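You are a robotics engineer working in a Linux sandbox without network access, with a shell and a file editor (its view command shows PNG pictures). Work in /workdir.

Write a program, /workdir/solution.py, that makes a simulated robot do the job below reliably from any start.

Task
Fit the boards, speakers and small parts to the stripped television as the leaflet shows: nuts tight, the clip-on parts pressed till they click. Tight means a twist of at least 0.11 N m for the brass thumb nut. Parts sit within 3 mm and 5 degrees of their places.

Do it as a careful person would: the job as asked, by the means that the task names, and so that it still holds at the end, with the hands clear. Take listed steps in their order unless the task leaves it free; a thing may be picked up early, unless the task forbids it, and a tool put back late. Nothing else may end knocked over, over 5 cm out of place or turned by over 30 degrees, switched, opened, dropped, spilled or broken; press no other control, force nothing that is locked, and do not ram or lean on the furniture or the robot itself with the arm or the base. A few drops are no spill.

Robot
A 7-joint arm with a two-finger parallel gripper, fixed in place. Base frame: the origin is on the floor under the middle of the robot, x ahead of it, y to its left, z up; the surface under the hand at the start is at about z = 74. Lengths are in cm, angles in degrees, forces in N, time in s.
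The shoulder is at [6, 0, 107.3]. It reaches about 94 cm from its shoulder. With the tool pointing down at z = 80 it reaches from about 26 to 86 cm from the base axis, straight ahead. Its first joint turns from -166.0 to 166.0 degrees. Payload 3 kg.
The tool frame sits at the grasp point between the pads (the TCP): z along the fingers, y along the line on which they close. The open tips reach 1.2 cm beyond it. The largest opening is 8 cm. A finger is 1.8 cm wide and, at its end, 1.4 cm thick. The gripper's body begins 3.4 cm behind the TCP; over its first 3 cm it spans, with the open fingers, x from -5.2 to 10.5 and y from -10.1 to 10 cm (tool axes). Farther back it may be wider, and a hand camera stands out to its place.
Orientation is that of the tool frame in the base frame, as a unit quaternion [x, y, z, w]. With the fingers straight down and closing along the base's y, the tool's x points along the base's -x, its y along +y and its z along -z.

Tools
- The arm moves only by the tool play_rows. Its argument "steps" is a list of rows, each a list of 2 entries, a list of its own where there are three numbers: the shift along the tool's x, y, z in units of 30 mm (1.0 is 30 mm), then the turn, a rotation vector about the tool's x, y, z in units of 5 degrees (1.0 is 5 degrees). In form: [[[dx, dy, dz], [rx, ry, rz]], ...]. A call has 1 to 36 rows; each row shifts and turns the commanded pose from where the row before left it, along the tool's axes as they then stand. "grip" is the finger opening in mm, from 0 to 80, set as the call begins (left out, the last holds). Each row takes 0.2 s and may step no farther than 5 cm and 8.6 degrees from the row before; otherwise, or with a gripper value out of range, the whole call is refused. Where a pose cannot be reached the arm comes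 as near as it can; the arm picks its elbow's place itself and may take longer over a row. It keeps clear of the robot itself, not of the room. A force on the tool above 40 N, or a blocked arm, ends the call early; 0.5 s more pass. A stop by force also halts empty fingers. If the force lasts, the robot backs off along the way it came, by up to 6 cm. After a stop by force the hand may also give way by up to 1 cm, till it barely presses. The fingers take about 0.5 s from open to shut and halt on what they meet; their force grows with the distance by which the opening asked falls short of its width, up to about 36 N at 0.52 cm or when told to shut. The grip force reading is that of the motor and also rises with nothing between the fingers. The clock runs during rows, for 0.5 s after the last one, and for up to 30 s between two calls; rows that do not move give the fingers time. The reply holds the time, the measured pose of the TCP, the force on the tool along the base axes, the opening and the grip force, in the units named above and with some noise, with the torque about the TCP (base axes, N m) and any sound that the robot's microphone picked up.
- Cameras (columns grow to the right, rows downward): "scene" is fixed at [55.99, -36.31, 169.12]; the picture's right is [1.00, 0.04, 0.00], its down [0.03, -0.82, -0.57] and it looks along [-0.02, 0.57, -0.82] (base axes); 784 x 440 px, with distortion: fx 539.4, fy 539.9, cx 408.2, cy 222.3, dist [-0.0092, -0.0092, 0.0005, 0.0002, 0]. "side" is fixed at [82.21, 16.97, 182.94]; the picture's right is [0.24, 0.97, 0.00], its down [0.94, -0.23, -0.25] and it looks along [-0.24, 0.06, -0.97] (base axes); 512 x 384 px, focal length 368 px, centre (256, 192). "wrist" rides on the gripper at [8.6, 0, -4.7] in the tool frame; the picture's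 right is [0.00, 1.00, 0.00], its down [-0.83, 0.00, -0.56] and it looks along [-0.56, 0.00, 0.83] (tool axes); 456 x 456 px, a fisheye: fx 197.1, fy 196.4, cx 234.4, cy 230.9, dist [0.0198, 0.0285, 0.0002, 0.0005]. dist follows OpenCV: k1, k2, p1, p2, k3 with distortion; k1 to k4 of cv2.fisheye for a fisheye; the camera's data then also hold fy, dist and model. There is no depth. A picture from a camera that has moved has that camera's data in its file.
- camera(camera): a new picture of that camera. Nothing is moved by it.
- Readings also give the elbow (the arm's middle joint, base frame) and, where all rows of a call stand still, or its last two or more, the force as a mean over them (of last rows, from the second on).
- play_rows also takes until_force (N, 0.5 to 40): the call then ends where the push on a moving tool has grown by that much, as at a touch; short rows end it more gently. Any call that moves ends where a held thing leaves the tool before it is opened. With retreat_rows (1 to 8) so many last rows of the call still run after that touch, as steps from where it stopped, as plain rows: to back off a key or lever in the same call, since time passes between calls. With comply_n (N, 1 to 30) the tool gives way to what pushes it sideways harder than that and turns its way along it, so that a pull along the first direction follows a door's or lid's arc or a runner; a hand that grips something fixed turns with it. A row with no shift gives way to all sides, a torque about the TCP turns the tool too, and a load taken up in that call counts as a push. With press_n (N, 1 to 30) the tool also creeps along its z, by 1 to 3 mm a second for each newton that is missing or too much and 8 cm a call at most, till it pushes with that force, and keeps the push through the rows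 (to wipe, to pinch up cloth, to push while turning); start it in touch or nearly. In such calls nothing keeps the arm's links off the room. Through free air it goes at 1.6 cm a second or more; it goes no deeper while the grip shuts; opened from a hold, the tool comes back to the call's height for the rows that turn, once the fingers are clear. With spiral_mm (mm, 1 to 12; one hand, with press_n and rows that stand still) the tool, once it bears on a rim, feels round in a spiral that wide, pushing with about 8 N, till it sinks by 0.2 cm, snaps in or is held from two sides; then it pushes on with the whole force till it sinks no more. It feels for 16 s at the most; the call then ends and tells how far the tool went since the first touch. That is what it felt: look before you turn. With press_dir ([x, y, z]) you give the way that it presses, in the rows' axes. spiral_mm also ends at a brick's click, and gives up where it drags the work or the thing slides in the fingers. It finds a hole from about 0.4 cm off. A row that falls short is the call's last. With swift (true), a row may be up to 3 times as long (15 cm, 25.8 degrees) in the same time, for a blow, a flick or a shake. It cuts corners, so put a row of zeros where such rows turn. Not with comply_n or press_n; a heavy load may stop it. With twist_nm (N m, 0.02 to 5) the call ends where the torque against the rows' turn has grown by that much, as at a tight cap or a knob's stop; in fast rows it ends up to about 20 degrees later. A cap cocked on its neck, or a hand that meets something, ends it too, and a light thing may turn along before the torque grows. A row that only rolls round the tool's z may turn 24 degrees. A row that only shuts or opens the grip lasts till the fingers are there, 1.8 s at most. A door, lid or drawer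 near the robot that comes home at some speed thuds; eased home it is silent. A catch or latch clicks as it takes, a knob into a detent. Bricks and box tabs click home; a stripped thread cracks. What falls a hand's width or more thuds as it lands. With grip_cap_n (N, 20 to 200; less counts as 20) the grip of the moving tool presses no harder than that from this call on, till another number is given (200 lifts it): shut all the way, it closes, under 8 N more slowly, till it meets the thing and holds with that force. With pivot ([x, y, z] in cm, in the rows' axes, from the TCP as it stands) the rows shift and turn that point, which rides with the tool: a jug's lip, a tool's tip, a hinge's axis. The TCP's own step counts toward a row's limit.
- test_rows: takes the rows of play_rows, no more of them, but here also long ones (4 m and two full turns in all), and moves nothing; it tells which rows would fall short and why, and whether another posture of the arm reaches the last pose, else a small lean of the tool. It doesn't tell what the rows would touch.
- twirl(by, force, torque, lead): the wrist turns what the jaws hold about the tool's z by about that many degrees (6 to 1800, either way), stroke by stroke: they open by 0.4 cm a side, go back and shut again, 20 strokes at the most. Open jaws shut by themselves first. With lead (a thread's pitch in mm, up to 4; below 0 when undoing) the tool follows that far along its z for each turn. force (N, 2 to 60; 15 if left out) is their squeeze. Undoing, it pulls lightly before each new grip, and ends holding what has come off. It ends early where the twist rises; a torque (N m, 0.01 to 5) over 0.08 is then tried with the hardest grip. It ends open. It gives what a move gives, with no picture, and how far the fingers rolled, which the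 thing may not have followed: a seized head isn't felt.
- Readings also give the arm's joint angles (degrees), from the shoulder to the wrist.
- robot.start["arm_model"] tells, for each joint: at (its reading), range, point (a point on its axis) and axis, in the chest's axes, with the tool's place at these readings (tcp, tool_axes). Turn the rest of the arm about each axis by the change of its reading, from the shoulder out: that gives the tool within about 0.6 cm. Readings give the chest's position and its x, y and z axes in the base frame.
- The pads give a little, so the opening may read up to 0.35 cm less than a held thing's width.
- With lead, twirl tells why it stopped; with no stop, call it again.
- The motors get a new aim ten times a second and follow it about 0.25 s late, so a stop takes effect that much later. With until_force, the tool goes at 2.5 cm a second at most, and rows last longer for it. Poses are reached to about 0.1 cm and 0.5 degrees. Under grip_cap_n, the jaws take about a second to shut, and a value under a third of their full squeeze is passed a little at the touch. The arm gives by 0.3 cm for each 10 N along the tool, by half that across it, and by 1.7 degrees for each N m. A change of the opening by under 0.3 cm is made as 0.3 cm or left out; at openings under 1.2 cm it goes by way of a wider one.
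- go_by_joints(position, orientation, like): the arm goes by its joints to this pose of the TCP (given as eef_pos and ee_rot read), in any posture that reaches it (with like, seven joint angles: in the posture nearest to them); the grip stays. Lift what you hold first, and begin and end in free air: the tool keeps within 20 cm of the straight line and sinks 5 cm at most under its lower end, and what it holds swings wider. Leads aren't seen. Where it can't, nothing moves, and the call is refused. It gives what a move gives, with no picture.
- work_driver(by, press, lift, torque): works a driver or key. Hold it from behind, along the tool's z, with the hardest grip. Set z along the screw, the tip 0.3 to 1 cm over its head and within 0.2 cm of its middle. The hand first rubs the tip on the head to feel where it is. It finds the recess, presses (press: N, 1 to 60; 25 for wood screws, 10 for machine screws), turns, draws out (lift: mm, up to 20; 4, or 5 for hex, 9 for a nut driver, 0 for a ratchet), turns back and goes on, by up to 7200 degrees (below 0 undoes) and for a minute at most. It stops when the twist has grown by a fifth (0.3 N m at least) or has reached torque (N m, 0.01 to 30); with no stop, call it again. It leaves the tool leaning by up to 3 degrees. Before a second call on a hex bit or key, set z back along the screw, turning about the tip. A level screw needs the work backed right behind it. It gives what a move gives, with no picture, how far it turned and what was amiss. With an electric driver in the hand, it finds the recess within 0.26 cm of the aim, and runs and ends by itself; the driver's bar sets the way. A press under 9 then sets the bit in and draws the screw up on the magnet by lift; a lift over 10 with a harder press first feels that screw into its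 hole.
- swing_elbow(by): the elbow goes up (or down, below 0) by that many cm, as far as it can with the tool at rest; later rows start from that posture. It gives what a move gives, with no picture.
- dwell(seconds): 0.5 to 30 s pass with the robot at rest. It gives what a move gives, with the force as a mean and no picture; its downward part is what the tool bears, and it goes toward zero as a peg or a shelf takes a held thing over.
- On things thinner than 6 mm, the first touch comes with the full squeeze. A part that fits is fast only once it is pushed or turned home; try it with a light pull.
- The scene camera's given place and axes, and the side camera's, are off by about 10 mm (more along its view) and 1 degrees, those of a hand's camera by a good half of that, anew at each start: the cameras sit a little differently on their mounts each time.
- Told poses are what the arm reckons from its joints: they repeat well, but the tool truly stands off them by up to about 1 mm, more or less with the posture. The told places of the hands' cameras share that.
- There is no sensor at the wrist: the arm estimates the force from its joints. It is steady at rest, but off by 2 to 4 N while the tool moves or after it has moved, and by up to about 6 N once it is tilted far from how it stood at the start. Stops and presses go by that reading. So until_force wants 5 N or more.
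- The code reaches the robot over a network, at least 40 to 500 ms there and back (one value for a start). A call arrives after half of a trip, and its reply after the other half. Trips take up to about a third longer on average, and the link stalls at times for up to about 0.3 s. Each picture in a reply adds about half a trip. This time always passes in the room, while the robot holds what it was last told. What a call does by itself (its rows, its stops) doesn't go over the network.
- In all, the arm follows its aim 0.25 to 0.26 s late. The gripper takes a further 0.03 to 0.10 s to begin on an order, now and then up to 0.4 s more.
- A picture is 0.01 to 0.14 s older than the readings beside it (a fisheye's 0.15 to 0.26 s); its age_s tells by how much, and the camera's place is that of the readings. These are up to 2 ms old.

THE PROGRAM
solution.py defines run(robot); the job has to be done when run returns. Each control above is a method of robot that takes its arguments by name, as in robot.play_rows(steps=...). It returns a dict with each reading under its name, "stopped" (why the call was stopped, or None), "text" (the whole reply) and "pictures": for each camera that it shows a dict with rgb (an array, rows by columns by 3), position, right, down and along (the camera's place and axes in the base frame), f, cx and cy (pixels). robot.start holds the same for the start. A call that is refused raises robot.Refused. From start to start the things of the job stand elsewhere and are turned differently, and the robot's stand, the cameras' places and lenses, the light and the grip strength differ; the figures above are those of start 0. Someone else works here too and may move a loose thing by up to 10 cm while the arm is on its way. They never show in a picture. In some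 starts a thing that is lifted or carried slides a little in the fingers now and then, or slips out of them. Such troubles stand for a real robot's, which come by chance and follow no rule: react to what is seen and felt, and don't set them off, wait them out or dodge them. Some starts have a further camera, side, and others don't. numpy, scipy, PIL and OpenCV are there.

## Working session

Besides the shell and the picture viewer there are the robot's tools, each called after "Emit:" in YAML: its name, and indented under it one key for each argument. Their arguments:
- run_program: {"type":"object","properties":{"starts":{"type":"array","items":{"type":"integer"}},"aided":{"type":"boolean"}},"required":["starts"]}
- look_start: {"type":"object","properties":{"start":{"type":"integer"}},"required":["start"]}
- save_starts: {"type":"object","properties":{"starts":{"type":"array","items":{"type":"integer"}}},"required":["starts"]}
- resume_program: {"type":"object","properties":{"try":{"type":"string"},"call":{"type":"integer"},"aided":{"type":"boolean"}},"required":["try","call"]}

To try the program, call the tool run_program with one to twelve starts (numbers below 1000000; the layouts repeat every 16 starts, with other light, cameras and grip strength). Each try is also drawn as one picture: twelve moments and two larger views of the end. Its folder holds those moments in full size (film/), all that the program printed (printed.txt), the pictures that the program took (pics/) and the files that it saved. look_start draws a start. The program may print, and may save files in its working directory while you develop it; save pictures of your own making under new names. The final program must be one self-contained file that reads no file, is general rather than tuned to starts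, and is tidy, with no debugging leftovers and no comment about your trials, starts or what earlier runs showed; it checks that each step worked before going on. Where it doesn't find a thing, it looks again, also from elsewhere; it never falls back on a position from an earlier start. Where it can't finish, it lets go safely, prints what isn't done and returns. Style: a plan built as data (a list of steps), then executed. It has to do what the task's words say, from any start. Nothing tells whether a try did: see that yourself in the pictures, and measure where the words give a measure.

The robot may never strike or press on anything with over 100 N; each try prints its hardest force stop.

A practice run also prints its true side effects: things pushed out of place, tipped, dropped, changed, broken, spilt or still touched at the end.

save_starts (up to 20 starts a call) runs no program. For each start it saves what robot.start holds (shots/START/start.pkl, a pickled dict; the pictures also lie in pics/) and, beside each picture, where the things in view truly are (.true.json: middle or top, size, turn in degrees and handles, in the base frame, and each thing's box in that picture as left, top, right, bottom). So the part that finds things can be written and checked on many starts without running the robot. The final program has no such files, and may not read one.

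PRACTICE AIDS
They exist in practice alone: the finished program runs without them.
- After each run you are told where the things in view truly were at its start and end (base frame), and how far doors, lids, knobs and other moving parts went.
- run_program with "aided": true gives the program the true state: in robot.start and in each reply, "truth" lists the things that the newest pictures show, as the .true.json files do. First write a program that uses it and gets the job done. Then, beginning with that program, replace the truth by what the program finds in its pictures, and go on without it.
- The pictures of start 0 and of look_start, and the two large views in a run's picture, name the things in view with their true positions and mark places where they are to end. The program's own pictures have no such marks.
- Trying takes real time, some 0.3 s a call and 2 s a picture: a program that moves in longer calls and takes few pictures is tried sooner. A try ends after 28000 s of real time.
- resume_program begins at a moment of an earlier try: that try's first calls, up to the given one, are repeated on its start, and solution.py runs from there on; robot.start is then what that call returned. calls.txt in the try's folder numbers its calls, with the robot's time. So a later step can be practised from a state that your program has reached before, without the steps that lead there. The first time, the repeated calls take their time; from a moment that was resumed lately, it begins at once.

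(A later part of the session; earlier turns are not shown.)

```bash
cd /workdir; cat dev/m3_find.py dev/m3b_search.py dev/m3c_parts.py dev/m2c_parts.py
```

```text
def spot_chassis(views):
    """Rough pose of the chassis, as a grey rectangle with green mat on three sides, and a score."""
    step, reach = 1.0, 120
    grid = plane_grid(pose(Z * 76.8), -reach, reach, -reach, reach, step)
    green, grey, seen = np.zeros((3, *grid.shape[:2]), np.float32)
    for view in views:
        pixels = view.project(grid)
        usable = (np.linalg.norm(pixels - view.c, axis=-1) < 215) & (pixels[..., 1] < 295)
        r, g, b = np.moveaxis(np.log(sample(view.rgb, pixels) + 6.0), -1, 0)
        green += usable * (g - np.maximum(r, b) > 0.07)
        grey += usable * (g - np.maximum(r, b) < 0.05) * (abs(b - r) < 0.22)
        seen += usable
    contrast = (green - grey) / np.maximum(seen, 1)
    best = (-1, None)
    for yaw in range(0, 360, 3):
        u, v, _ = np.moveaxis(plane_grid(pose(axes=turn(Z, -yaw)), -32, 33, -32, 33, step), -1, 0)
        inside = (abs(u) < 20.6) & (abs(v) < 12.2) & ~((abs(u) < 14) & (abs(v) < 6))
        around = (abs(u) < 26) & (v > -18) & (v < 11) & ((abs(u) > 21.2) | (v < -12.8))
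        kernel = around / around.sum() - inside / inside.sum()
        score = cv2.filter2D(contrast, -1, kernel.astype(np.float32), borderType=cv2.BORDER_CONSTANT)
        at = np.unravel_index(score.argmax(), score.shape)
        if score[at] > best[0]:
            best = (float(score[at]), pose(grid[at], turn(Z, yaw)))
    return best


def calibrate(views, frame):
    """The camera's true mount and the chassis's pose, from views of the bare chassis; its height is known."""
    spread = np.array([0.6] * 3 + [0.012] * 3 + [0.004, 1.5, 1.5] + [2, 2, 1e-3, 1e-5, 1e-5, 0.05])
    x = np.zeros(len(spread))

    def errors(x):
        for view in views:
            view.correct(x[:9])
        return np.concatenate([m.errors(frame @ twist(x[9:])) for m in marks])

    for reach in (20, 12, 8, 4, 2, 2):
        marks = [Marks(view, CHASSIS, frame @ twist(x[9:]), [], reach, spacing=3) for view in views]
        weights = np.concatenate([m.weight for m in marks])
        x = adjust(errors, weights, x, spread, reach / 3.3)[0]
        misfit = np.median(abs(errors(x))[weights > 0.5])
    return x[:9], frame @ twist(x[9:]), misfit
# ---------------------------------------------------------------- finding parts by their colours

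def sphere_points(count):
    z = 1 - (2 * np.arange(count) + 1) / count
    around = np.arange(count) * math.pi * (3 - math.sqrt(5))
    return np.stack([np.sqrt(1 - z * z) * np.cos(around), np.sqrt(1 - z * z) * np.sin(around), z], 1)


SIDES = sphere_points(260).astype(np.float32)
RIM = len(STUFFS)   # marks a point just outside a part's outline


class Aspects:
    """A solid as it shows from every side: sample points within its outline and, each fourth, just outside."""

    def __init__(self, solid, count=600, size=64):
        chance = np.random.default_rng(0)
        rim = min(0.2 + 0.04 * solid.radius, 0.4)
        steps = np.linspace(-1, 1, size) * (solid.radius + rim)
        cell, tables = steps[1] - steps[0], []
        for side in SIDES:
            right = unit(np.cross(side, (0.3, 0.5, 0.8)))
            grid = steps[:, None, None] * right + steps[None, :, None] * np.cross(side, right)
            grid = grid.reshape(-1, 3) + chance.uniform(-cell / 2, cell / 2, (size * size, 3))
            eye = side * (14 + solid.radius)
            rays = unit(grid - eye)
            depth, stuff, normal = solid.cast(eye + solid.centre, rays)
            away, nearest = distance_transform_edt((stuff < 0).reshape(size, size), return_indices=True)
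            depth, away = depth.reshape(size, size)[tuple(nearest)].ravel(), away.ravel() * cell
            inside, outside = np.flatnonzero(stuff >= 0), np.flatnonzero((stuff < 0) & (away < rim + cell / 2))
            picks = np.resize(chance.permutation(inside), count)
            picks[3::4] = np.resize(chance.permutation(outside), count // 4)
            areas = np.where(stuff[picks] < 0, 4 * 0.6, 4 / 3) * len(inside) * cell * cell
            tables.append((eye + rays[picks] * depth[picks, None], normal[picks], areas, stuff[picks]))
        self.points, self.normals, self.areas, stuff = (np.array(column, np.float32) for column in zip(*tables))
        self.stuff = np.where(stuff < 0, RIM, stuff).astype(int)
        self.main = np.bincount(self.stuff[self.stuff < RIM]).argmax()


def draw(view, scene):
    """Depth, stuff and whether the surface faces aside, for each pixel of a view of the hand and a scene."""
    pixels = np.stack(np.meshgrid(*[np.arange(0.5, len(view.rgb), 2)] * 2), -1)
    view.bundle = view.bundle or Bundle(view.eye, view.rays(pixels))
    depth, stuff, flank = view.bundle.cast([(hand_in_view(view.opening), view.tool)] + scene)
    depth = np.where(in_picture(view, pixels), depth, 0).astype(np.float32)
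    return [a.repeat(2, 0).repeat(2, 1) for a in (depth, stuff, flank)]


class Evidence:
    """How much better each stuff of a kind explains each pixel of a view than the known scene does."""

    def __init__(self, view, scene, kind):
        self.view, self.aspects = view, kind.aspects
        self.depth, stuff, flank = depth, _, _ = draw(view, scene)
        colours = log_colour(cv2.GaussianBlur(view.rgb, (0, 0), 0.6))
        plain = (stuff <= STUFFS.index("table")) & ~flank & (self.depth > 0)
        cast = np.median(colours[plain] - log_colour(COLOURS)[stuff[plain]], axis=0) if plain.sum() > 500 else 0
        shade = shades(colours - cast)
        known = np.maximum(looks_like(shade, stuff, flank), np.where(stuff >= STUFFS.index("paper"), 4.5, 1))
        window = 4.2 * kind.solid.radius * view.f[0] / np.quantile(depth[np.isfinite(depth) & (depth > 8)], 0.15)
        if window < 200:
            around = shades(log_colour(cv2.medianBlur(view.rgb, int(window) | 1)) - cast)
            known = np.maximum(known, likeness(shade, around, 0.2, 0.05))
        self.gain = np.zeros((RIM + 1, 2, *stuff.shape), np.float32)
        for own, aside in itertools.product(set(kind.solid.stuff) - {UNKNOWN}, (0, 1)):
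            self.gain[own, aside] = np.clip((looks_like(shade, own, aside) - known) / 5, -0.7, 1)
        self.gain[RIM] = -np.maximum(self.gain[self.aspects.main].max(0), 0)

    def weigh(self, axes, centres, count):
        """For each pose: the pixels that it explains, and the pixels that it covers."""
        view, aspects = self.view, self.aspects
        axes, towards, camera = (a.astype(np.float32) for a in (axes, view.eye - centres, view.T[:3, :3]))
        side = ((towards[:, None] @ axes)[:, 0] @ SIDES.T).argmax(1)
        q = aspects.points[side, :count] @ (axes.transpose(0, 2, 1) @ camera) - (towards @ camera)[:, None]
        x, y = (np.clip(a + 0.5, 0, len(self.depth) - 1).astype(int) for a in view.pixel(q))
        stuff, flank = aspects.stuff[side, :count], (aspects.normals[side, :count] @ axes[:, 2, :, None])[..., 0] < 0.5
        weight = aspects.areas[side, :count] * (np.sqrt((q * q).sum(-1)) < self.depth[y, x] + 0.8)
        weight = weight * np.where(np.append(MIRRORS, False)[stuff] & flank, 0.2, 1)
        scale = view.f[0] ** 2 / (towards * towards).sum(1) / count
        return (weight * self.gain[stuff, flank * 1, y, x]).sum(1) * scale, (weight * (stuff < RIM)).sum(1) * scale


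def climb(evidence, axes, centres, radius, play, keep, rounds=7):
    """Improve a crowd of poses by trial and error; gives the best, with what each explains and covers."""
    chance = np.random.default_rng(1)
    first_axes, first_centres = axes, centres

    def weigh(axes, centres, origin, count):
        explained, covered = np.sum([e.weigh(axes, centres, count) for e in evidence], 0)
        tilt = 1 - (axes[:, 2] * first_axes[origin, 2]).sum(1)
        lift = (centres[:, 2] - first_centres[origin, 2]) ** 2
        return explained - covered * (0.6 * tilt + 0.04 * lift), covered

    origin = np.arange(len(axes))
    for stage in range(rounds):
        count, share = min(60 + 80 * stage, 600), 0.62 ** stage
        merit, covered = weigh(axes, centres, origin, count)
        best = np.argsort(-merit)[:max(keep, int(len(merit) * 0.55))] if stage else np.arange(len(merit))
        axes, centres, origin, merit, covered = (a[best] for a in (axes, centres, origin, merit, covered))
        for _ in range(8 + stage):
            free = chance.random((len(axes), 6)) < 0.5
            move = chance.normal(size=free.shape) * free * share
            shift = move[:, :3] * (play, play, min(play, 0.35))
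            spin = Rotation.from_rotvec(move[:, 3:] * (0.2, 0.2, 0.22) * min(1, 4 / radius) ** 0.5).as_matrix()
            tried, covers = weigh(spin @ axes, centres + shift, origin, count)
            better = tried > merit
            axes = np.where(better[:, None, None], spin @ axes, axes)
            centres = centres + shift * better[:, None]
            merit, covered = np.where(better, tried, merit), np.where(better, covers, covered)
    best = np.argsort(-merit)
    return axes[best], centres[best], merit[best], covered[best]
# ---------------------------------------------------------------- the parts

UPRIGHT, FLIPPED, ON_END = np.eye(3), turn(X, 180), turn(Y, 90)
ON_FRONT, ON_BACK = turn(X, 90), turn(X, -90)


class Pinch:
    """A box within a part whose two faces across one axis the pads can take; a higher cost makes it a later choice."""

    def __init__(self, axis, xs, ys, zs, cost=0):
        ends = np.array([xs, ys, zs], float)
        self.axis, self.mid, self.cost = np.array(axis), ends.mean(1), cost
        size = ends[:, 1] - ends[:, 0]
        self.width = size @ self.axis
        first, second = np.diag(size)[self.axis == 0]
        ticks = np.linspace(-0.47, 0.47, 16)
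        self.face = (ticks[:, None, None] * first + ticks[None, :, None] * second).reshape(-1, 3)
        self.area = size.prod() / self.width


def pinches(axes, xs, ys, zs, cost=0):
    return [Pinch(axis, xs, ys, zs, cost + 0.1 * k) for k, axis in enumerate(axes)]


class Kind:
    """A sort of part, in a frame under its middle that stands as the chassis's does once it is fitted.

    `rests` are the ways it can lie; it looks the same after each 1/`folds` of a turn (0: any turn).
    """

    def __init__(self, name, pieces, rests, folds, pinches=()):
        self.name, self.solid, self.rests, self.folds, self.pinches = name, Solid(pieces), rests, folds, pinches

    def aspects(self):
        return Aspects(self.solid)

    def skin(self):
        """Points all over its surface."""
        inner = self.aspects.stuff[:, :3] < RIM
        return self.aspects.points[:, :3][inner] + self.solid.centre

    def twins(self, T):
        """The poses in which it looks the same as in T."""
        if not self.folds:
            level = np.cross(T[:3, 2], Z) if abs(T[2, 2]) < 0.9 else np.cross(T[:3, 2], X)
            T = pose(T[:3, 3], np.array([np.cross(unit(level), T[:3, 2]), unit(level), T[:3, 2]]).T)
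        count = self.folds or (24 if abs(T[2, 2]) > 0.9 else 1)
        poses = [T @ pose(axes=turn(Z, 360 * k / count)) for k in range(count)]
        if FLIPPED is not self.rests[-1] and not self.folds:
            poses += [P @ pose(2 * self.solid.centre, FLIPPED) for P in poses]
            poses = [P for P in poses if P[2, 2] > -0.5]
        return poses

    def apart(self, A, B):
        """Distance between the middles and angle (degrees) of two poses, as far as they differ for this kind."""
        distance = np.linalg.norm(apply(A, self.solid.centre) - apply(B, self.solid.centre))
        return distance, min(gap(T, B)[1] if self.folds else angle(T[:3, 2], B[:3, 2]) for T in self.twins(A))


def dot(stuff, x, y, diameter, z):
    return post(stuff, x, y, diameter, (z - 0.02, z + 0.004))


def holes(places, z, diameter=0.37):
    return [dot("hole", x, y, diameter, z) for x, y in places]


SPACER = Kind(
    "nylon spacer", [post("white", 0, 0, 1.2, (0, 1.2)), post("hole", 0, 0, 0.42, (-0.004, 1.204))],
    [UPRIGHT, ON_FRONT], 0, pinches([Y], (-0.2, 0.2), (-0.6, 0.6), (0, 1.2)))
NUT = Kind(
    "thumb nut",
    [post("brass", 0, 0, 1.62, (0.4, 1.4)), post("brass", 0, 0, 1.1, (0, 0.4)), post("hole", 0, 0, 0.42, (-0.004, 1.404))],
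    [UPRIGHT, ON_FRONT, FLIPPED], 0, pinches([Y], (-0.2, 0.2), (-0.81, 0.81), (0.4, 1.4)))
MAIN_BOARD = Kind(
    "main board",
    [block("green", 0, 0, 14, 10, (0, 0.16)), block("charcoal", -0.8, 0.8, 1.9, 1.9, (0.16, 0.27)),
     block("metal", 3.8, 0, 2.2, 2.6, (0.16, 1.1)), post("unknown", 3.8, 0, 0.88, (1.1, 1.86)),
     block("charcoal", 0, -3, 4.56, 1.26, (0.16, 1.1))]
    + [post("unknown", x, -3, 0.8, (1.1, 1.86)) for x in (-1.5, 0, 1.5)]
    + [block("metal", 6.4, 2 * s, 1.2, 1.5, (0.16, 0.68)) for s in BOTH]
    + [post("white", -0.8 + 1.7 * s, 0.8, 0.26, (0.16, 0.87)) for s in BOTH] + holes(corners(0, 0, 6, 4), 0.16),
    [UPRIGHT], 1,
    pinches([Y], (-2.28, 2.28), (-3.63, -2.37), (0.16, 1.1)) + pinches([X], (2.7, 4.9), (-1.3, 1.3), (0.16, 1.1), 0.2)
    + pinches([Y], (2.7, 4.9), (-1.3, 1.3), (0.16, 1.1), 0.7) + pinches([X], (-2.28, 2.28), (-3.63, -2.37), (0.16, 1.1), 1))
SUPPLY_BOARD = Kind(
    "supply board",
    [block("tan", 0, 0, 11.2, 8.8, (0, 0.16)), block("charcoal", 0, 0, 3.16, 1.38, (0.16, 2.5)),
     block("yellow", 0, 0, 2.04, 2.66, (0.63, 2.35)), post("charcoal", -3.3, 0.8, 1.7, (0.16, 2.38)),
     dot("metal", -3.3, 0.8, 1.35, 2.38), block("yellow", -2.8, -2.2, 1.74, 0.76, (0.16, 1.4)),
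     block("unknown", 0, 3.4, 4.2, 0.7, (0.16, 1.5))]
    + [post("unknown", x, y, 0.72, (0.16, 1.36)) for x, y in ((3.4, 1.4), (3.4, -0.2), (2.2, -2.8))]
    + holes(corners(0, 0, 4.8, 3.6), 0.16),
    [UPRIGHT], 1,
    pinches([Y], (-1.02, 1.02), (-1.33, 1.33), (0.63, 2.35)) + pinches([Y], (-3.5, -3.1), (-0.05, 1.65), (0.3, 2.38), 1.5))
TIMING_BOARD = Kind(
    "timing board",
    [block("blue", 0, 0, 5.6, 3.4, (0, 0.16)), block("white", 0, 0.6, 3, 0.9, (0.16, 1.06)),
     block("grey", 0, 0.6, 2.58, 0.24, (1.04, 1.064)), block("charcoal", 0, -0.8, 1, 0.8, (0.16, 0.23))]
    + holes([(-2.2, 0), (2.2, 0)], 0.16, 0.32),
    [UPRIGHT], 1, pinches([Y, X], (-1.5, 1.5), (0.15, 1.05), (0.16, 1.06)))
SHIELD = Kind(
    "tin shield",
    [block("metal", 0, 0, 7, 4.8, (0, 1.98))]
    + holes(itertools.product(np.linspace(-2.4, 2.4, 7), np.linspace(-1.2, 1.2, 4)), 1.98, 0.25),
    [UPRIGHT], 2, pinches([Y, X], (-3.5, 3.5), (-2.4, 2.4), (0, 1.98)))
HEAT_SINK = Kind(
    "heat sink", [block("black", 0, 0, 4.2, 2.6, (0, 0.2)), block("black", 0, 0, 2.4, 2.6, (0.2, 1.6))],
    [UPRIGHT, ON_FRONT, FLIPPED], 2, pinches([Y, X], (-1.2, 1.2), (-1.3, 1.3), (0.2, 1.6)))
SPEAKER = Kind(
    "speaker",
    [box("charcoal", (-4.68, 4.68), (-1.2, -1), (0, 2.38)), box("charcoal", (-2.98, 2.98), (-1, 0.98), (0, 2.38)),
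     boss("metal", 0, 1.2, 2, (0.98, 1.38))]
    + [piece for x in (-3.85, 3.85) for piece in (post("charcoal", x, 0, 1.68, (0, 1.5)), post("grey", x, 0, 1.1, (1.5, 1.59)))]
    + holes([(-3.85, 0), (3.85, 0)], 1.59, 0.4),
    [UPRIGHT, ON_FRONT, ON_BACK, FLIPPED], 1,
    pinches([Y], (-0.8, 0.8), (-1.2, 1.38), (0.4, 2)) + pinches([Z, X], (-2.98, 2.98), (-1, 0.98), (0, 2.38), 0.2))
INLET = Kind(
    "mains inlet", [block("white", 0, 0, 2.76, 1.74, (0.02, 2.18))] + holes([(-0.43, 0), (0.43, 0)], 2.18, 0.95),
    [UPRIGHT, ON_FRONT, ON_END, FLIPPED], 2, pinches([Y, X, Z], (-1.38, 1.38), (-0.87, 0.87), (0, 2.18)))
SADDLE = Kind(
    "cable saddle",
    [block("yellow", 0, 0, 2.18, 1.16, (0, 0.7)), block("yellow", 0, 0, 2.18, 0.8, (1.7, 1.9))]
    + [block("yellow", 0.99 * s, 0, 0.2, 0.8, (0.7, 1.7)) for s in BOTH],
    [UPRIGHT, ON_FRONT, ON_END, FLIPPED], 2,
    pinches([X, Z], (-1.09, 1.09), (-0.4, 0.4), (0, 1.9)) + pinches([Y], (-1.09, 1.09), (-0.58, 0.58), (0, 0.7), 0.5))
KEY_BLOCK = Kind(
    "key block",
    [block("red", 0, 0, 4.14, 1.52, (0, 1.8))] + [post("white", 0.7 * k, 0, 0.45, (1.8, 1.93)) for k in range(-2, 3)],
    [UPRIGHT, ON_FRONT, ON_END, FLIPPED], 2, pinches([Y, X], (-2.07, 2.07), (-0.76, 0.76), (0, 1.8)))
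SOCKET_PLATE = Kind(
    "socket plate", [block("charcoal", 0, 0, 0.4, 11, (0, 3.4))],
    [UPRIGHT], 2, pinches([X], (-0.2, 0.2), (-5.5, 5.5), (0, 3.4)))
LEAFLET = Kind("leaflet", [block("paper", 0, 0, 41.8, 30.6, (-0.2, 0))], [turn(X, 60.3)], 1)
TABLE_TOP, MAT_TOP = -2.43, -1.63
BENCH = Solid(
    [box("table", (-85, 67), (-24.15, 50), (-5, TABLE_TOP)), box("wood", (-85, 67), (-24.6, -24.15), (-5, TABLE_TOP)),
     block("grey", 0, -21.2, 40, 1.2, (-2.5, TABLE_TOP + 0.01))]
    + [block(stuff, *outline, zs) for outline in ((0, -3.6, 90, 34), (58.4, 19, 17.2, 34.6))
       for stuff, zs in (("mat", (MAT_TOP - 0.05, MAT_TOP)), ("wood", (TABLE_TOP, MAT_TOP - 0.05)))]
    + [block("wood", x, 6.6, 0.8, 7.8, (MAT_TOP, MAT_TOP + 1)) for x in (-37.6, -32.4, 31.9, 37.1)]
    + [block("wood", x, -3.4, 0.6, 3, (MAT_TOP, MAT_TOP + 1)) for x in (-40.9, -39.1)]
    + [block("wood", x, -12.05, 0.5, 7, (MAT_TOP, MAT_TOP + 0.9)) for x in (41.05, 42.1)]
    + [box("unknown", (x - 1.5, x + 1.5), (y, 34), (MAT_TOP, -0.9)) for x, y in ((52.5, 8), (58.3, 6.7), (63.8, 4))])
```

```bash
cd /workdir; cat dev/m4_world.py dev/m5_hand.py
```

```text
# ---------------------------------------------------------------- what is where

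class Part:
    """One part: its kind, its pose as last seen, and whether it has been fitted."""

    def __init__(self, kind, T=None):
        self.kind, self.T, self.fitted = kind, T, False

    @property
    def centre(self):
        return apply(self.T, self.kind.solid.centre)


class Sighting:
    """A pose that would explain some pictures: how many pixels it explains, and what share of its own."""

    def __init__(self, kind, axes, centre, merit, covered):
        self.T = pose(centre - axes @ kind.solid.centre, axes)
        self.centre, self.merit, self.share = centre, merit, merit / max(covered, 30)


class Relief:
    """The heights of a scene, as seen from above."""

    STEP, CORNER = 0.25, np.array([-72, -32])

    def __init__(self, frame):
        self.local = inverse(frame)
        self.grid = plane_grid(frame, self.CORNER[0], 72, self.CORNER[1], 42, self.STEP)
        eye = frame[:3, 3] + 1e4 * Z
        self.bundle = Bundle(eye, unit(self.grid - eye))
        self.heights = self.padded = None

    def show(self, scene):
        depth = self.bundle.cast(scene)[0]
        heights = self.bundle.eye[2] + depth * self.bundle.rays[:, 2].reshape(depth.shape)
        self.heights = np.maximum(heights, 0).astype(np.float32)
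        self.padded = cv2.dilate(self.heights, disc(0.75 / self.STEP))
        return self

    def clearance(self, points, at_least=0):
        """How far the lowest of some points is over what lies under or close beside it, or over a given height."""
        cells = np.rint((apply(self.local, points)[..., :2] - self.CORNER) / self.STEP).astype(int)
        cells = np.clip(cells, 0, np.array(self.padded.shape[::-1]) - 1)
        return (points[..., 2] - np.maximum(self.padded[cells[..., 1], cells[..., 0]], at_least)).min(-1)


def disc(radius):
    return cv2.getStructuringElement(cv2.MORPH_ELLIPSE, (2 * round(radius) + 1,) * 2)


class World:
    """The bench as far as it is known. `frame` is the pose in which the chassis was first found."""

    def __init__(self, frame):
        self.frame = frame
        self.fixed = [(BENCH, frame), (CHASSIS, frame)]
        self.parts = []
        self.map = Relief(frame)

    @property
    def chassis(self):
        return self.fixed[1][1]

    def follow_chassis(self, views, besides=()):
        """The chassis lies loose: fit it to some views, and take the fitted parts along. Whether it was found."""
        others = [thing for thing in self.scene() if thing[0] is not CHASSIS] + list(besides)
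        about = pose(views[0].tool[:3, 3] * (1, 1, 0) + self.chassis[2, 3] * Z)
        seen = fit(views, CHASSIS, self.chassis, others, np.array([0.1, 0.1, 0.03, 0.01, 0.01, 0.2]), about=about)
        if seen.share < 0.4:
            wide = fit(views, CHASSIS, self.chassis, others, np.array([1, 1, 0.03, 0.01, 0.01, 3]), (20, 12, 6, 3, 2), about)
            seen = max(seen, wide, key=lambda f: f.share)
        log("tv", f"{seen.share:.2f}", (apply(seen.T @ inverse(self.chassis), about[:3, 3]) - about[:3, 3]).round(2), six(inverse(self.frame) @ seen.T)[[0, 1, 5]])  #dev
        if seen.share > 0.2:
            move = pose(seen.T[:3, 3] * (1, 1, 0) + self.frame[2, 3] * Z, turn(Z, heading(seen.T[:3, 0]))) @ inverse(self.chassis)
            self.fixed[1] = CHASSIS, move @ self.chassis
            for part in self.parts:
                if part.fitted:
                    part.T = move @ part.T
        return seen.share > 0.2

    def relief(self, *without):
        return self.map.show(self.scene(*without))

    def find_leaflet(self, views):
        """Add the leaflet, which leans somewhere behind the chassis, to the fixed things."""
        evidence = [Evidence(view, self.fixed, LEAFLET) for view in views]
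        trials = np.array(list(itertools.product(np.arange(-12, 12.1, 1.5), np.arange(21, 32.0), range(-18, 19, 3))))
        axes = np.array([self.frame[:3, :3] @ turn(Z, yaw) @ LEAFLET.rests[0] for yaw in trials[:, 2]])
        centres = apply(self.frame, trials * (1, 1, 0) + 11.4 * Z)
        best = sum(e.weigh(axes, centres, 300)[0] for e in evidence).argmax()
        self.fixed.append((LEAFLET.solid, pose(centres[best], axes[best])))

    def scene(self, *without):
        return self.fixed + [(p.kind.solid, p.T) for p in self.parts if p.T is not None and p not in without]

    def floor(self, points):
        """Height of whatever would bear a part at each point."""
        bearers = self.fixed[:2] + [(p.kind.solid, p.T) for p in self.parts if p.fitted and p.kind.solid.radius > 4]
        heights = [solid.top(apply(inverse(T), points)) + T[2, 3] for solid, T in bearers]
        return np.maximum(np.max(heights, 0), self.frame[2, 3] + TABLE_TOP)

    def lay(self, kind, spot, rests):
        """Every way in which a kind could lie at a spot, as axes and centres."""
        yaws = np.arange(0, 360, 20)
        axes = np.array([self.frame[:3, :3] @ turn(Z, yaw) @ rest for rest in rests
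                         for yaw in (yaws if kind.folds or abs(rest[2, 2]) < 0.5 else [0] * 4)])
        points = spot + (kind.skin[::3] - kind.solid.centre) @ axes.transpose(0, 2, 1)
        rise = np.quantile(self.floor(points) - points[..., 2], 0.98, axis=1)
        return axes, spot + rise[:, None] * Z

    def likely_spots(self, kind, evidence, count, near=None, reach=0):
        """Places on the bench where the views show a patch of the kind's main colour and about its size."""
        step, solid = 0.4, kind.solid
        grid = plane_grid(self.frame, -55, 60, -25, 22, step)
        grid[..., 2] = self.floor(grid) + min(solid.high[2] * 0.8, 1.5)
        total, weight = np.zeros((2, *grid.shape[:2]), np.float32)
        for e in evidence:
            pixels, away = e.view.project(grid), np.linalg.norm(grid - e.view.eye, axis=-1)
            seen = (away < sample(e.depth, pixels) + 0.8) * (25 / away) ** 5
            total += seen * sample(np.maximum(e.gain[kind.aspects.main].max(0), 0), pixels)
            weight += seen
        colour = total / (weight + 0.02)
        inner, outer = (cv2.GaussianBlur(colour, (0, 0), size * solid.radius / step) for size in (0.35, 1.0))
        score, spots = inner - outer, []
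        for leaflet, T in self.fixed[2:]:
            local = apply(inverse(T), grid)
            score[(abs(local[..., 0]) < leaflet.high[0] + 1.5) & (local[..., 2] < 1)] = 0
        if near is not None:
            score[np.linalg.norm((grid - near)[..., :2], axis=-1) > reach] = 0
        while len(spots) < count and score.max() > 0.02:
            spots.append(grid[np.unravel_index(score.argmax(), score.shape)])
            score[np.linalg.norm((grid - spots[-1])[..., :2], axis=-1) < 0.5 + 0.7 * solid.radius] = 0
        return spots

    def sighting(self, kind, evidence, spot, rests):
        """The pose near a spot that best explains the colours of the views."""
        solid = kind.solid
        useful = [e for e in evidence if np.linalg.norm(e.view.project(spot) - e.view.c) < 226]
        useful = sorted(useful, key=lambda e: np.linalg.norm(e.view.eye - spot))[:4] or evidence
        found = climb(useful, *self.lay(kind, spot, rests), solid.radius, 0.3 * solid.radius, 10)
        return Sighting(kind, *(column[0] for column in found))

    def search(self, kind, views, count, without=(), near=None, reach=0):
        """The best sightings of a kind, at different places."""
        scene = self.scene(*without)
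        evidence = [Evidence(view, scene, kind) for view in views]
        spots = self.likely_spots(kind, evidence, count, near, reach)
        found = []
        for seen in sorted((self.sighting(kind, evidence, spot, kind.rests) for spot in spots), key=lambda s: -s.share):
            if all(np.linalg.norm(seen.centre - other.centre) > 0.8 * kind.solid.radius for other in found):
                found.append(seen)
        return found

    def identify(self, part, views):
        """The pose that best fits some views of a part, its score, and by how much that beats any other pose."""
        kind, solid, scene = part.kind, part.kind.solid, self.scene(part)
        evidence = [Evidence(view, scene, kind) for view in views]
        spread = np.array([0.15 + 0.06 * solid.radius] * 3 + [8] * 3)
        fits = []
        for rest in kind.rests:
            T = fit(views, solid, self.sighting(kind, evidence, part.centre, [rest]).T, scene, spread, (8, 4)).T
            middle, up = pose(apply(T, solid.centre)), T[:3, np.argmax(abs(T[2, :3]))]
            for yaw in (0, 180, 90, 270) if abs(T[2, 2]) < 0.7 else (0, 180)[:1 + (kind.folds == 1)]:
                fits.append(fit(views, solid, middle @ pose(axes=turn(up, yaw)) @ inverse(middle) @ T, scene, spread))
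        poses = np.array([f.T for f in fits])
        centres = poses[:, :3, :3] @ solid.centre + poses[:, :3, 3]
        explained, covered = np.sum([e.weigh(poses[:, :3, :3], centres, 600) for e in evidence], 0)
        found, sought = np.array([(f.found, f.sought) for f in fits]).T
        lead = explained.argmax()
        scores = explained / max(covered[lead], 30) + (found - 0.15 * sought) / sought[lead] + 0.15
        best = scores.argmax()
        rivals = [score for score, T in zip(scores, poses) if kind.apart(T, poses[best])[1] > 25]
        return fits[best], scores[best], scores[best] - max(rivals, default=0)
# ---------------------------------------------------------------- the hand's bulk

TIP, FINGER_WIDTH = 1.2, 1.8
FINGER_STEPS = ((1.4, TIP), (1.75, 0.6), (2.2, -0.4), (2.7, -1.3))   # thickness, and how far ahead it reaches


def crust(xs, ys, zs, step=0.9):
    """Points over the faces of a box."""
    ticks = [np.linspace(a, b, math.ceil((b - a) / step) + 1) for a, b in (xs, ys, zs)]
    points = np.stack(np.meshgrid(*ticks), -1).reshape(-1, 3)
    return points[((points == points.min(0)) | (points == points.max(0))).any(1)]


BODY = np.vstack([crust((-2.2, 2.2), (-10.2, 10.2), (-4.5, -3.4)), crust((-5.2, 3.3), (-10.2, 10.2), (-10, -4.5), 1.2),
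                  crust((3.3, 9.9), (-1.8, 1.8), (-9, -5.1)), crust((-6, 6), (-8, 8), (-28, -10), 3)])


def finger_points(opening):
    return np.array([(x, side * (opening / 2 + y), z) for side in BOTH for x in (-0.9, 0, 0.9)
                     for y, z in ((0, TIP),) + FINGER_STEPS])


def bulk(opening):
    return np.vstack([BODY, finger_points(opening)])


# ---------------------------------------------------------------- choosing a grip

LEANS = (0, 12, -12, 22, -22, -28, 33, -33, 41, 46, 50)   # degrees about the closing line; above 0 the camera's side is up
ROOMS = ((0.6, 0.3, 0), (0.4, 0.2, 0.15), (0.25, 0.1, 0.5))   # gap beside each pad, clearance, and the cost of so little


Grip = collections.namedtuple("Grip", "pinch G opening cost")   # G: the tool's pose in the part's frame
Way = collections.namedtuple("Way", "start grip goal cost")     # the part's pose before and after


def settle_fingers(pinch, axes, scene):
    """The best grip with given axes of the tool that keeps the fingers off a scene, all in the part's frame."""
    T = pose(pinch.mid, axes)
    xs, ys = np.arange(-3, 3.01, 0.1), np.arange(0.06, 3.7, 0.1)
    grid = np.stack(np.meshgrid(xs, np.concatenate([ys, -ys]), [0]), -1)[:, :, 0]
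    grid[..., 1] += np.sign(grid[..., 1]) * pinch.width / 2
    eye = apply(T, -1e4 * Z)
    depth = cast_scene(scene, eye, unit(apply(T, grid) - eye).reshape(-1, 3))[0]
    depth = depth.reshape(2, len(ys), len(xs)).min(0) - 1e4
    across, _, ahead = (pinch.face @ axes).T
    best = None
    for spare, clear, price in ROOMS:
        spare = min(spare, (8 - pinch.width) / 2)
        fronts = np.max([np.where(ys < thick + spare + clear, reach, -9) for thick, reach in FINGER_STEPS], 0)
        free = np.minimum(depth - fronts[:, None], 9).min(0)
        half = round((FINGER_WIDTH / 2 + clear) / 0.1)
        deepest = np.lib.stride_tricks.sliding_window_view(free, 2 * half + 1).min(1) - clear / 2 - 0.07
        x = xs[half:-half, None] + np.zeros(8)
        z = np.minimum(deepest[:, None], ahead.min() + 0.9) - np.arange(8) * 0.15
        on_pad = (abs(across - x[..., None]) < FINGER_WIDTH / 2) & (abs(ahead - z[..., None] - 0.3) < 0.9)
        share = on_pad.mean(-1) * pinch.area / min(pinch.area, 1.5)
        cost = 2 * (1 - np.minimum(share, 0.8)) ** 2 - 0.1 * share + 0.15 * abs(x) + 0.03 * z + price + pinch.cost
        at = np.unravel_index(cost.argmin(), cost.shape)
        if share[at] > 0.2 and (best is None or cost[at] < best.cost):
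            best = Grip(pinch, T @ pose((x[at], 0, z[at])), pinch.width + 2 * spare, cost[at])
    return best


def approaches(part):
    """Each way to come at a part from above: its pose, the pinch, the tool's axes in its frame, and the lean."""
    for T in part.kind.twins(part.T):
        for pinch, side in itertools.product(part.kind.pinches, BOTH):
            closing = side * pinch.axis
            if abs(T[2, :3] @ closing) < 0.6 and (side > 0 or part.kind.folds or abs(T[2, 2]) < 0.9):
                down = -T[2, :3] * (pinch.axis == 0)
                down = np.sign(down) * (abs(down) == abs(down).max())
                for lean in LEANS:
                    yield T, pinch, np.array([np.cross(closing, down), closing, down]).T @ turn(Y, lean), lean


class Planner:
    """Chooses how to take a part and where it goes, within the arm's reach and clear of everything."""

    def __init__(self, world, linkage, part):
        self.world, self.linkage, self.part = world, linkage, part
        self.scene, self.relief = world.scene(part), world.relief(part)
        self.known = {}

    def strain(self, T):
        """The cost of bringing the tool to a pose along its z, and of lifting it from there."""
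        if self.relief.clearance(apply(T, BODY)) < 0.3:
            return math.inf
        return max(self.linkage.strain(P) for P in (T, T @ pose(-3 * Z), raised(T, 3)))

    def rough_strain(self, T):
        key = T.round(2).tobytes()
            self.known[key] = self.linkage.strain(T @ pose(-Z))

    def best(self, options, round_goal, strain_at_goal):
        """The cheapest of some (cost, pose of the part, pinch, axes of the tool, goal) whose fingers have room."""
        found, lowest = None, math.inf
        bounds = [cost + pinch.cost + self.rough_strain(T @ pose(pinch.mid, axes))
                  + (self.rough_strain(goal @ pose(pinch.mid, axes)) if round_goal is self.scene else 0)
                  for cost, T, pinch, axes, goal in options]
        for k in np.argsort(bounds)[:150]:
            if bounds[k] + 0.15 >= lowest:
                break
            cost, T, pinch, axes, goal = options[k]
            scene = [(solid, inverse(T) @ P) for solid, P in self.scene + [(self.part.kind.solid, T)]]
            grip = settle_fingers(pinch, axes, scene + [(solid, inverse(goal) @ P) for solid, P in round_goal])
            if grip and cost + grip.cost < lowest:
                cost += grip.cost + self.strain(T @ grip.G) + strain_at_goal(goal @ grip.G)
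                if cost < lowest:
                    found, lowest = Way(T, grip, goal, cost), cost
        return found

    def to_seat(self, seat, steepest):
        """The way that takes the part to its seat in one go, with the tool no more aslant there than `steepest`."""
        kind, options = self.part.kind, []
        goals = kind.twins(seat)[::1 if kind.folds else 3]
        for T, pinch, axes, _ in approaches(self.part):
            slant = angle(axes[:, 2], -Z)
            if slant <= steepest:
                options += [(slant / 12 + gap(T, goal)[1] / 600, T, pinch, axes, goal) for goal in goals]
        return self.best(options, self.scene, self.strain)

    def to_bench(self, near):
        """The way that sets the part down on an open piece of the mat, as much more upright as one go can make it."""
        kind, options = self.part.kind, []
        for (T, pinch, axes, lean), quarter in itertools.product(approaches(self.part), (0, 90, -90)):
            rest = downward(0) @ turn(Y, lean + quarter) @ axes.T
            if any(np.allclose(abs(rest[2]), abs(r[2]), atol=0.1) for r in kind.rests):
                for reached in LEANS if quarter else [lean]:
                    short = abs(lean + quarter - reached)
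                    if short < 25:
                        goal = downward(0) @ turn(Y, reached) @ axes.T
                        in_vain = quarter != 0 and rest[2, 2] < T[2, 2] + 0.4
                        cost = 4 * (1 - rest[2, 2]) + 2 * in_vain + short / 25 + (abs(lean) + abs(reached)) / 200
                        options.append((cost, T, pinch, axes, pose(-Z * (kind.skin @ goal[2]).min(), goal)))
        way = self.best(options, [(FLOOR, pose())], lambda T: 0 if apply(T, BODY)[:, 2].min() > 0.5 else math.inf)
        goal = way and self.free_place(way.goal, way.grip.G, near)
        return None if goal is None else way._replace(goal=goal)

    def free_place(self, lying, G, near):
        """A pose like `lying` on an open piece of the mat, which the tool at G in the part's frame reaches."""
        relief, kind, mat = self.relief, self.part.kind, self.world.fixed[0][1][2, 3] + MAT_TOP
        room = distance_transform_edt(abs(relief.heights - mat) < 0.1)[::6, ::6] * relief.STEP
        spots = relief.grid[::6, ::6] * (1, 1, 0) + mat * Z
        out = np.linalg.norm((spots - self.linkage.shoulder)[..., :2], axis=-1)
        costs = (np.linalg.norm(spots - near, axis=-1) / 25 + abs(out - 52) / 12
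                 + np.maximum(kind.solid.radius + 3 - room, 0))
        open_enough = room > kind.solid.radius + 1
        found, lowest = None, math.inf
        for cost, spot in sorted(zip(costs[open_enough], spots[open_enough]), key=lambda pair: pair[0])[:80]:
            for yaw in range(0, 360, 20) if cost < lowest else ():
                T = pose(spot, turn(Z, yaw)) @ shifted(lying, -apply(lying, kind.solid.centre) * (1, 1, 0))
                if relief.clearance(apply(T @ G, finger_points(4))) > 0.05:
                    total = cost + self.strain(T @ G) + self.awkwardness(T)
                    if total < lowest:
                        found, lowest = T, total
        return found

    def awkwardness(self, T):
        """A part that is not yet upright is best left with its top toward the side or away from the robot."""
        outward = unit((T[:3, 3] - self.linkage.shoulder) * (1, 1, 0))
        return 1 - T[:3, 2] @ outward if abs(T[2, 2]) < 0.5 else 0


FLOOR = Solid([block("mat", 0, 0, 40, 40, (-1, 0))])
```

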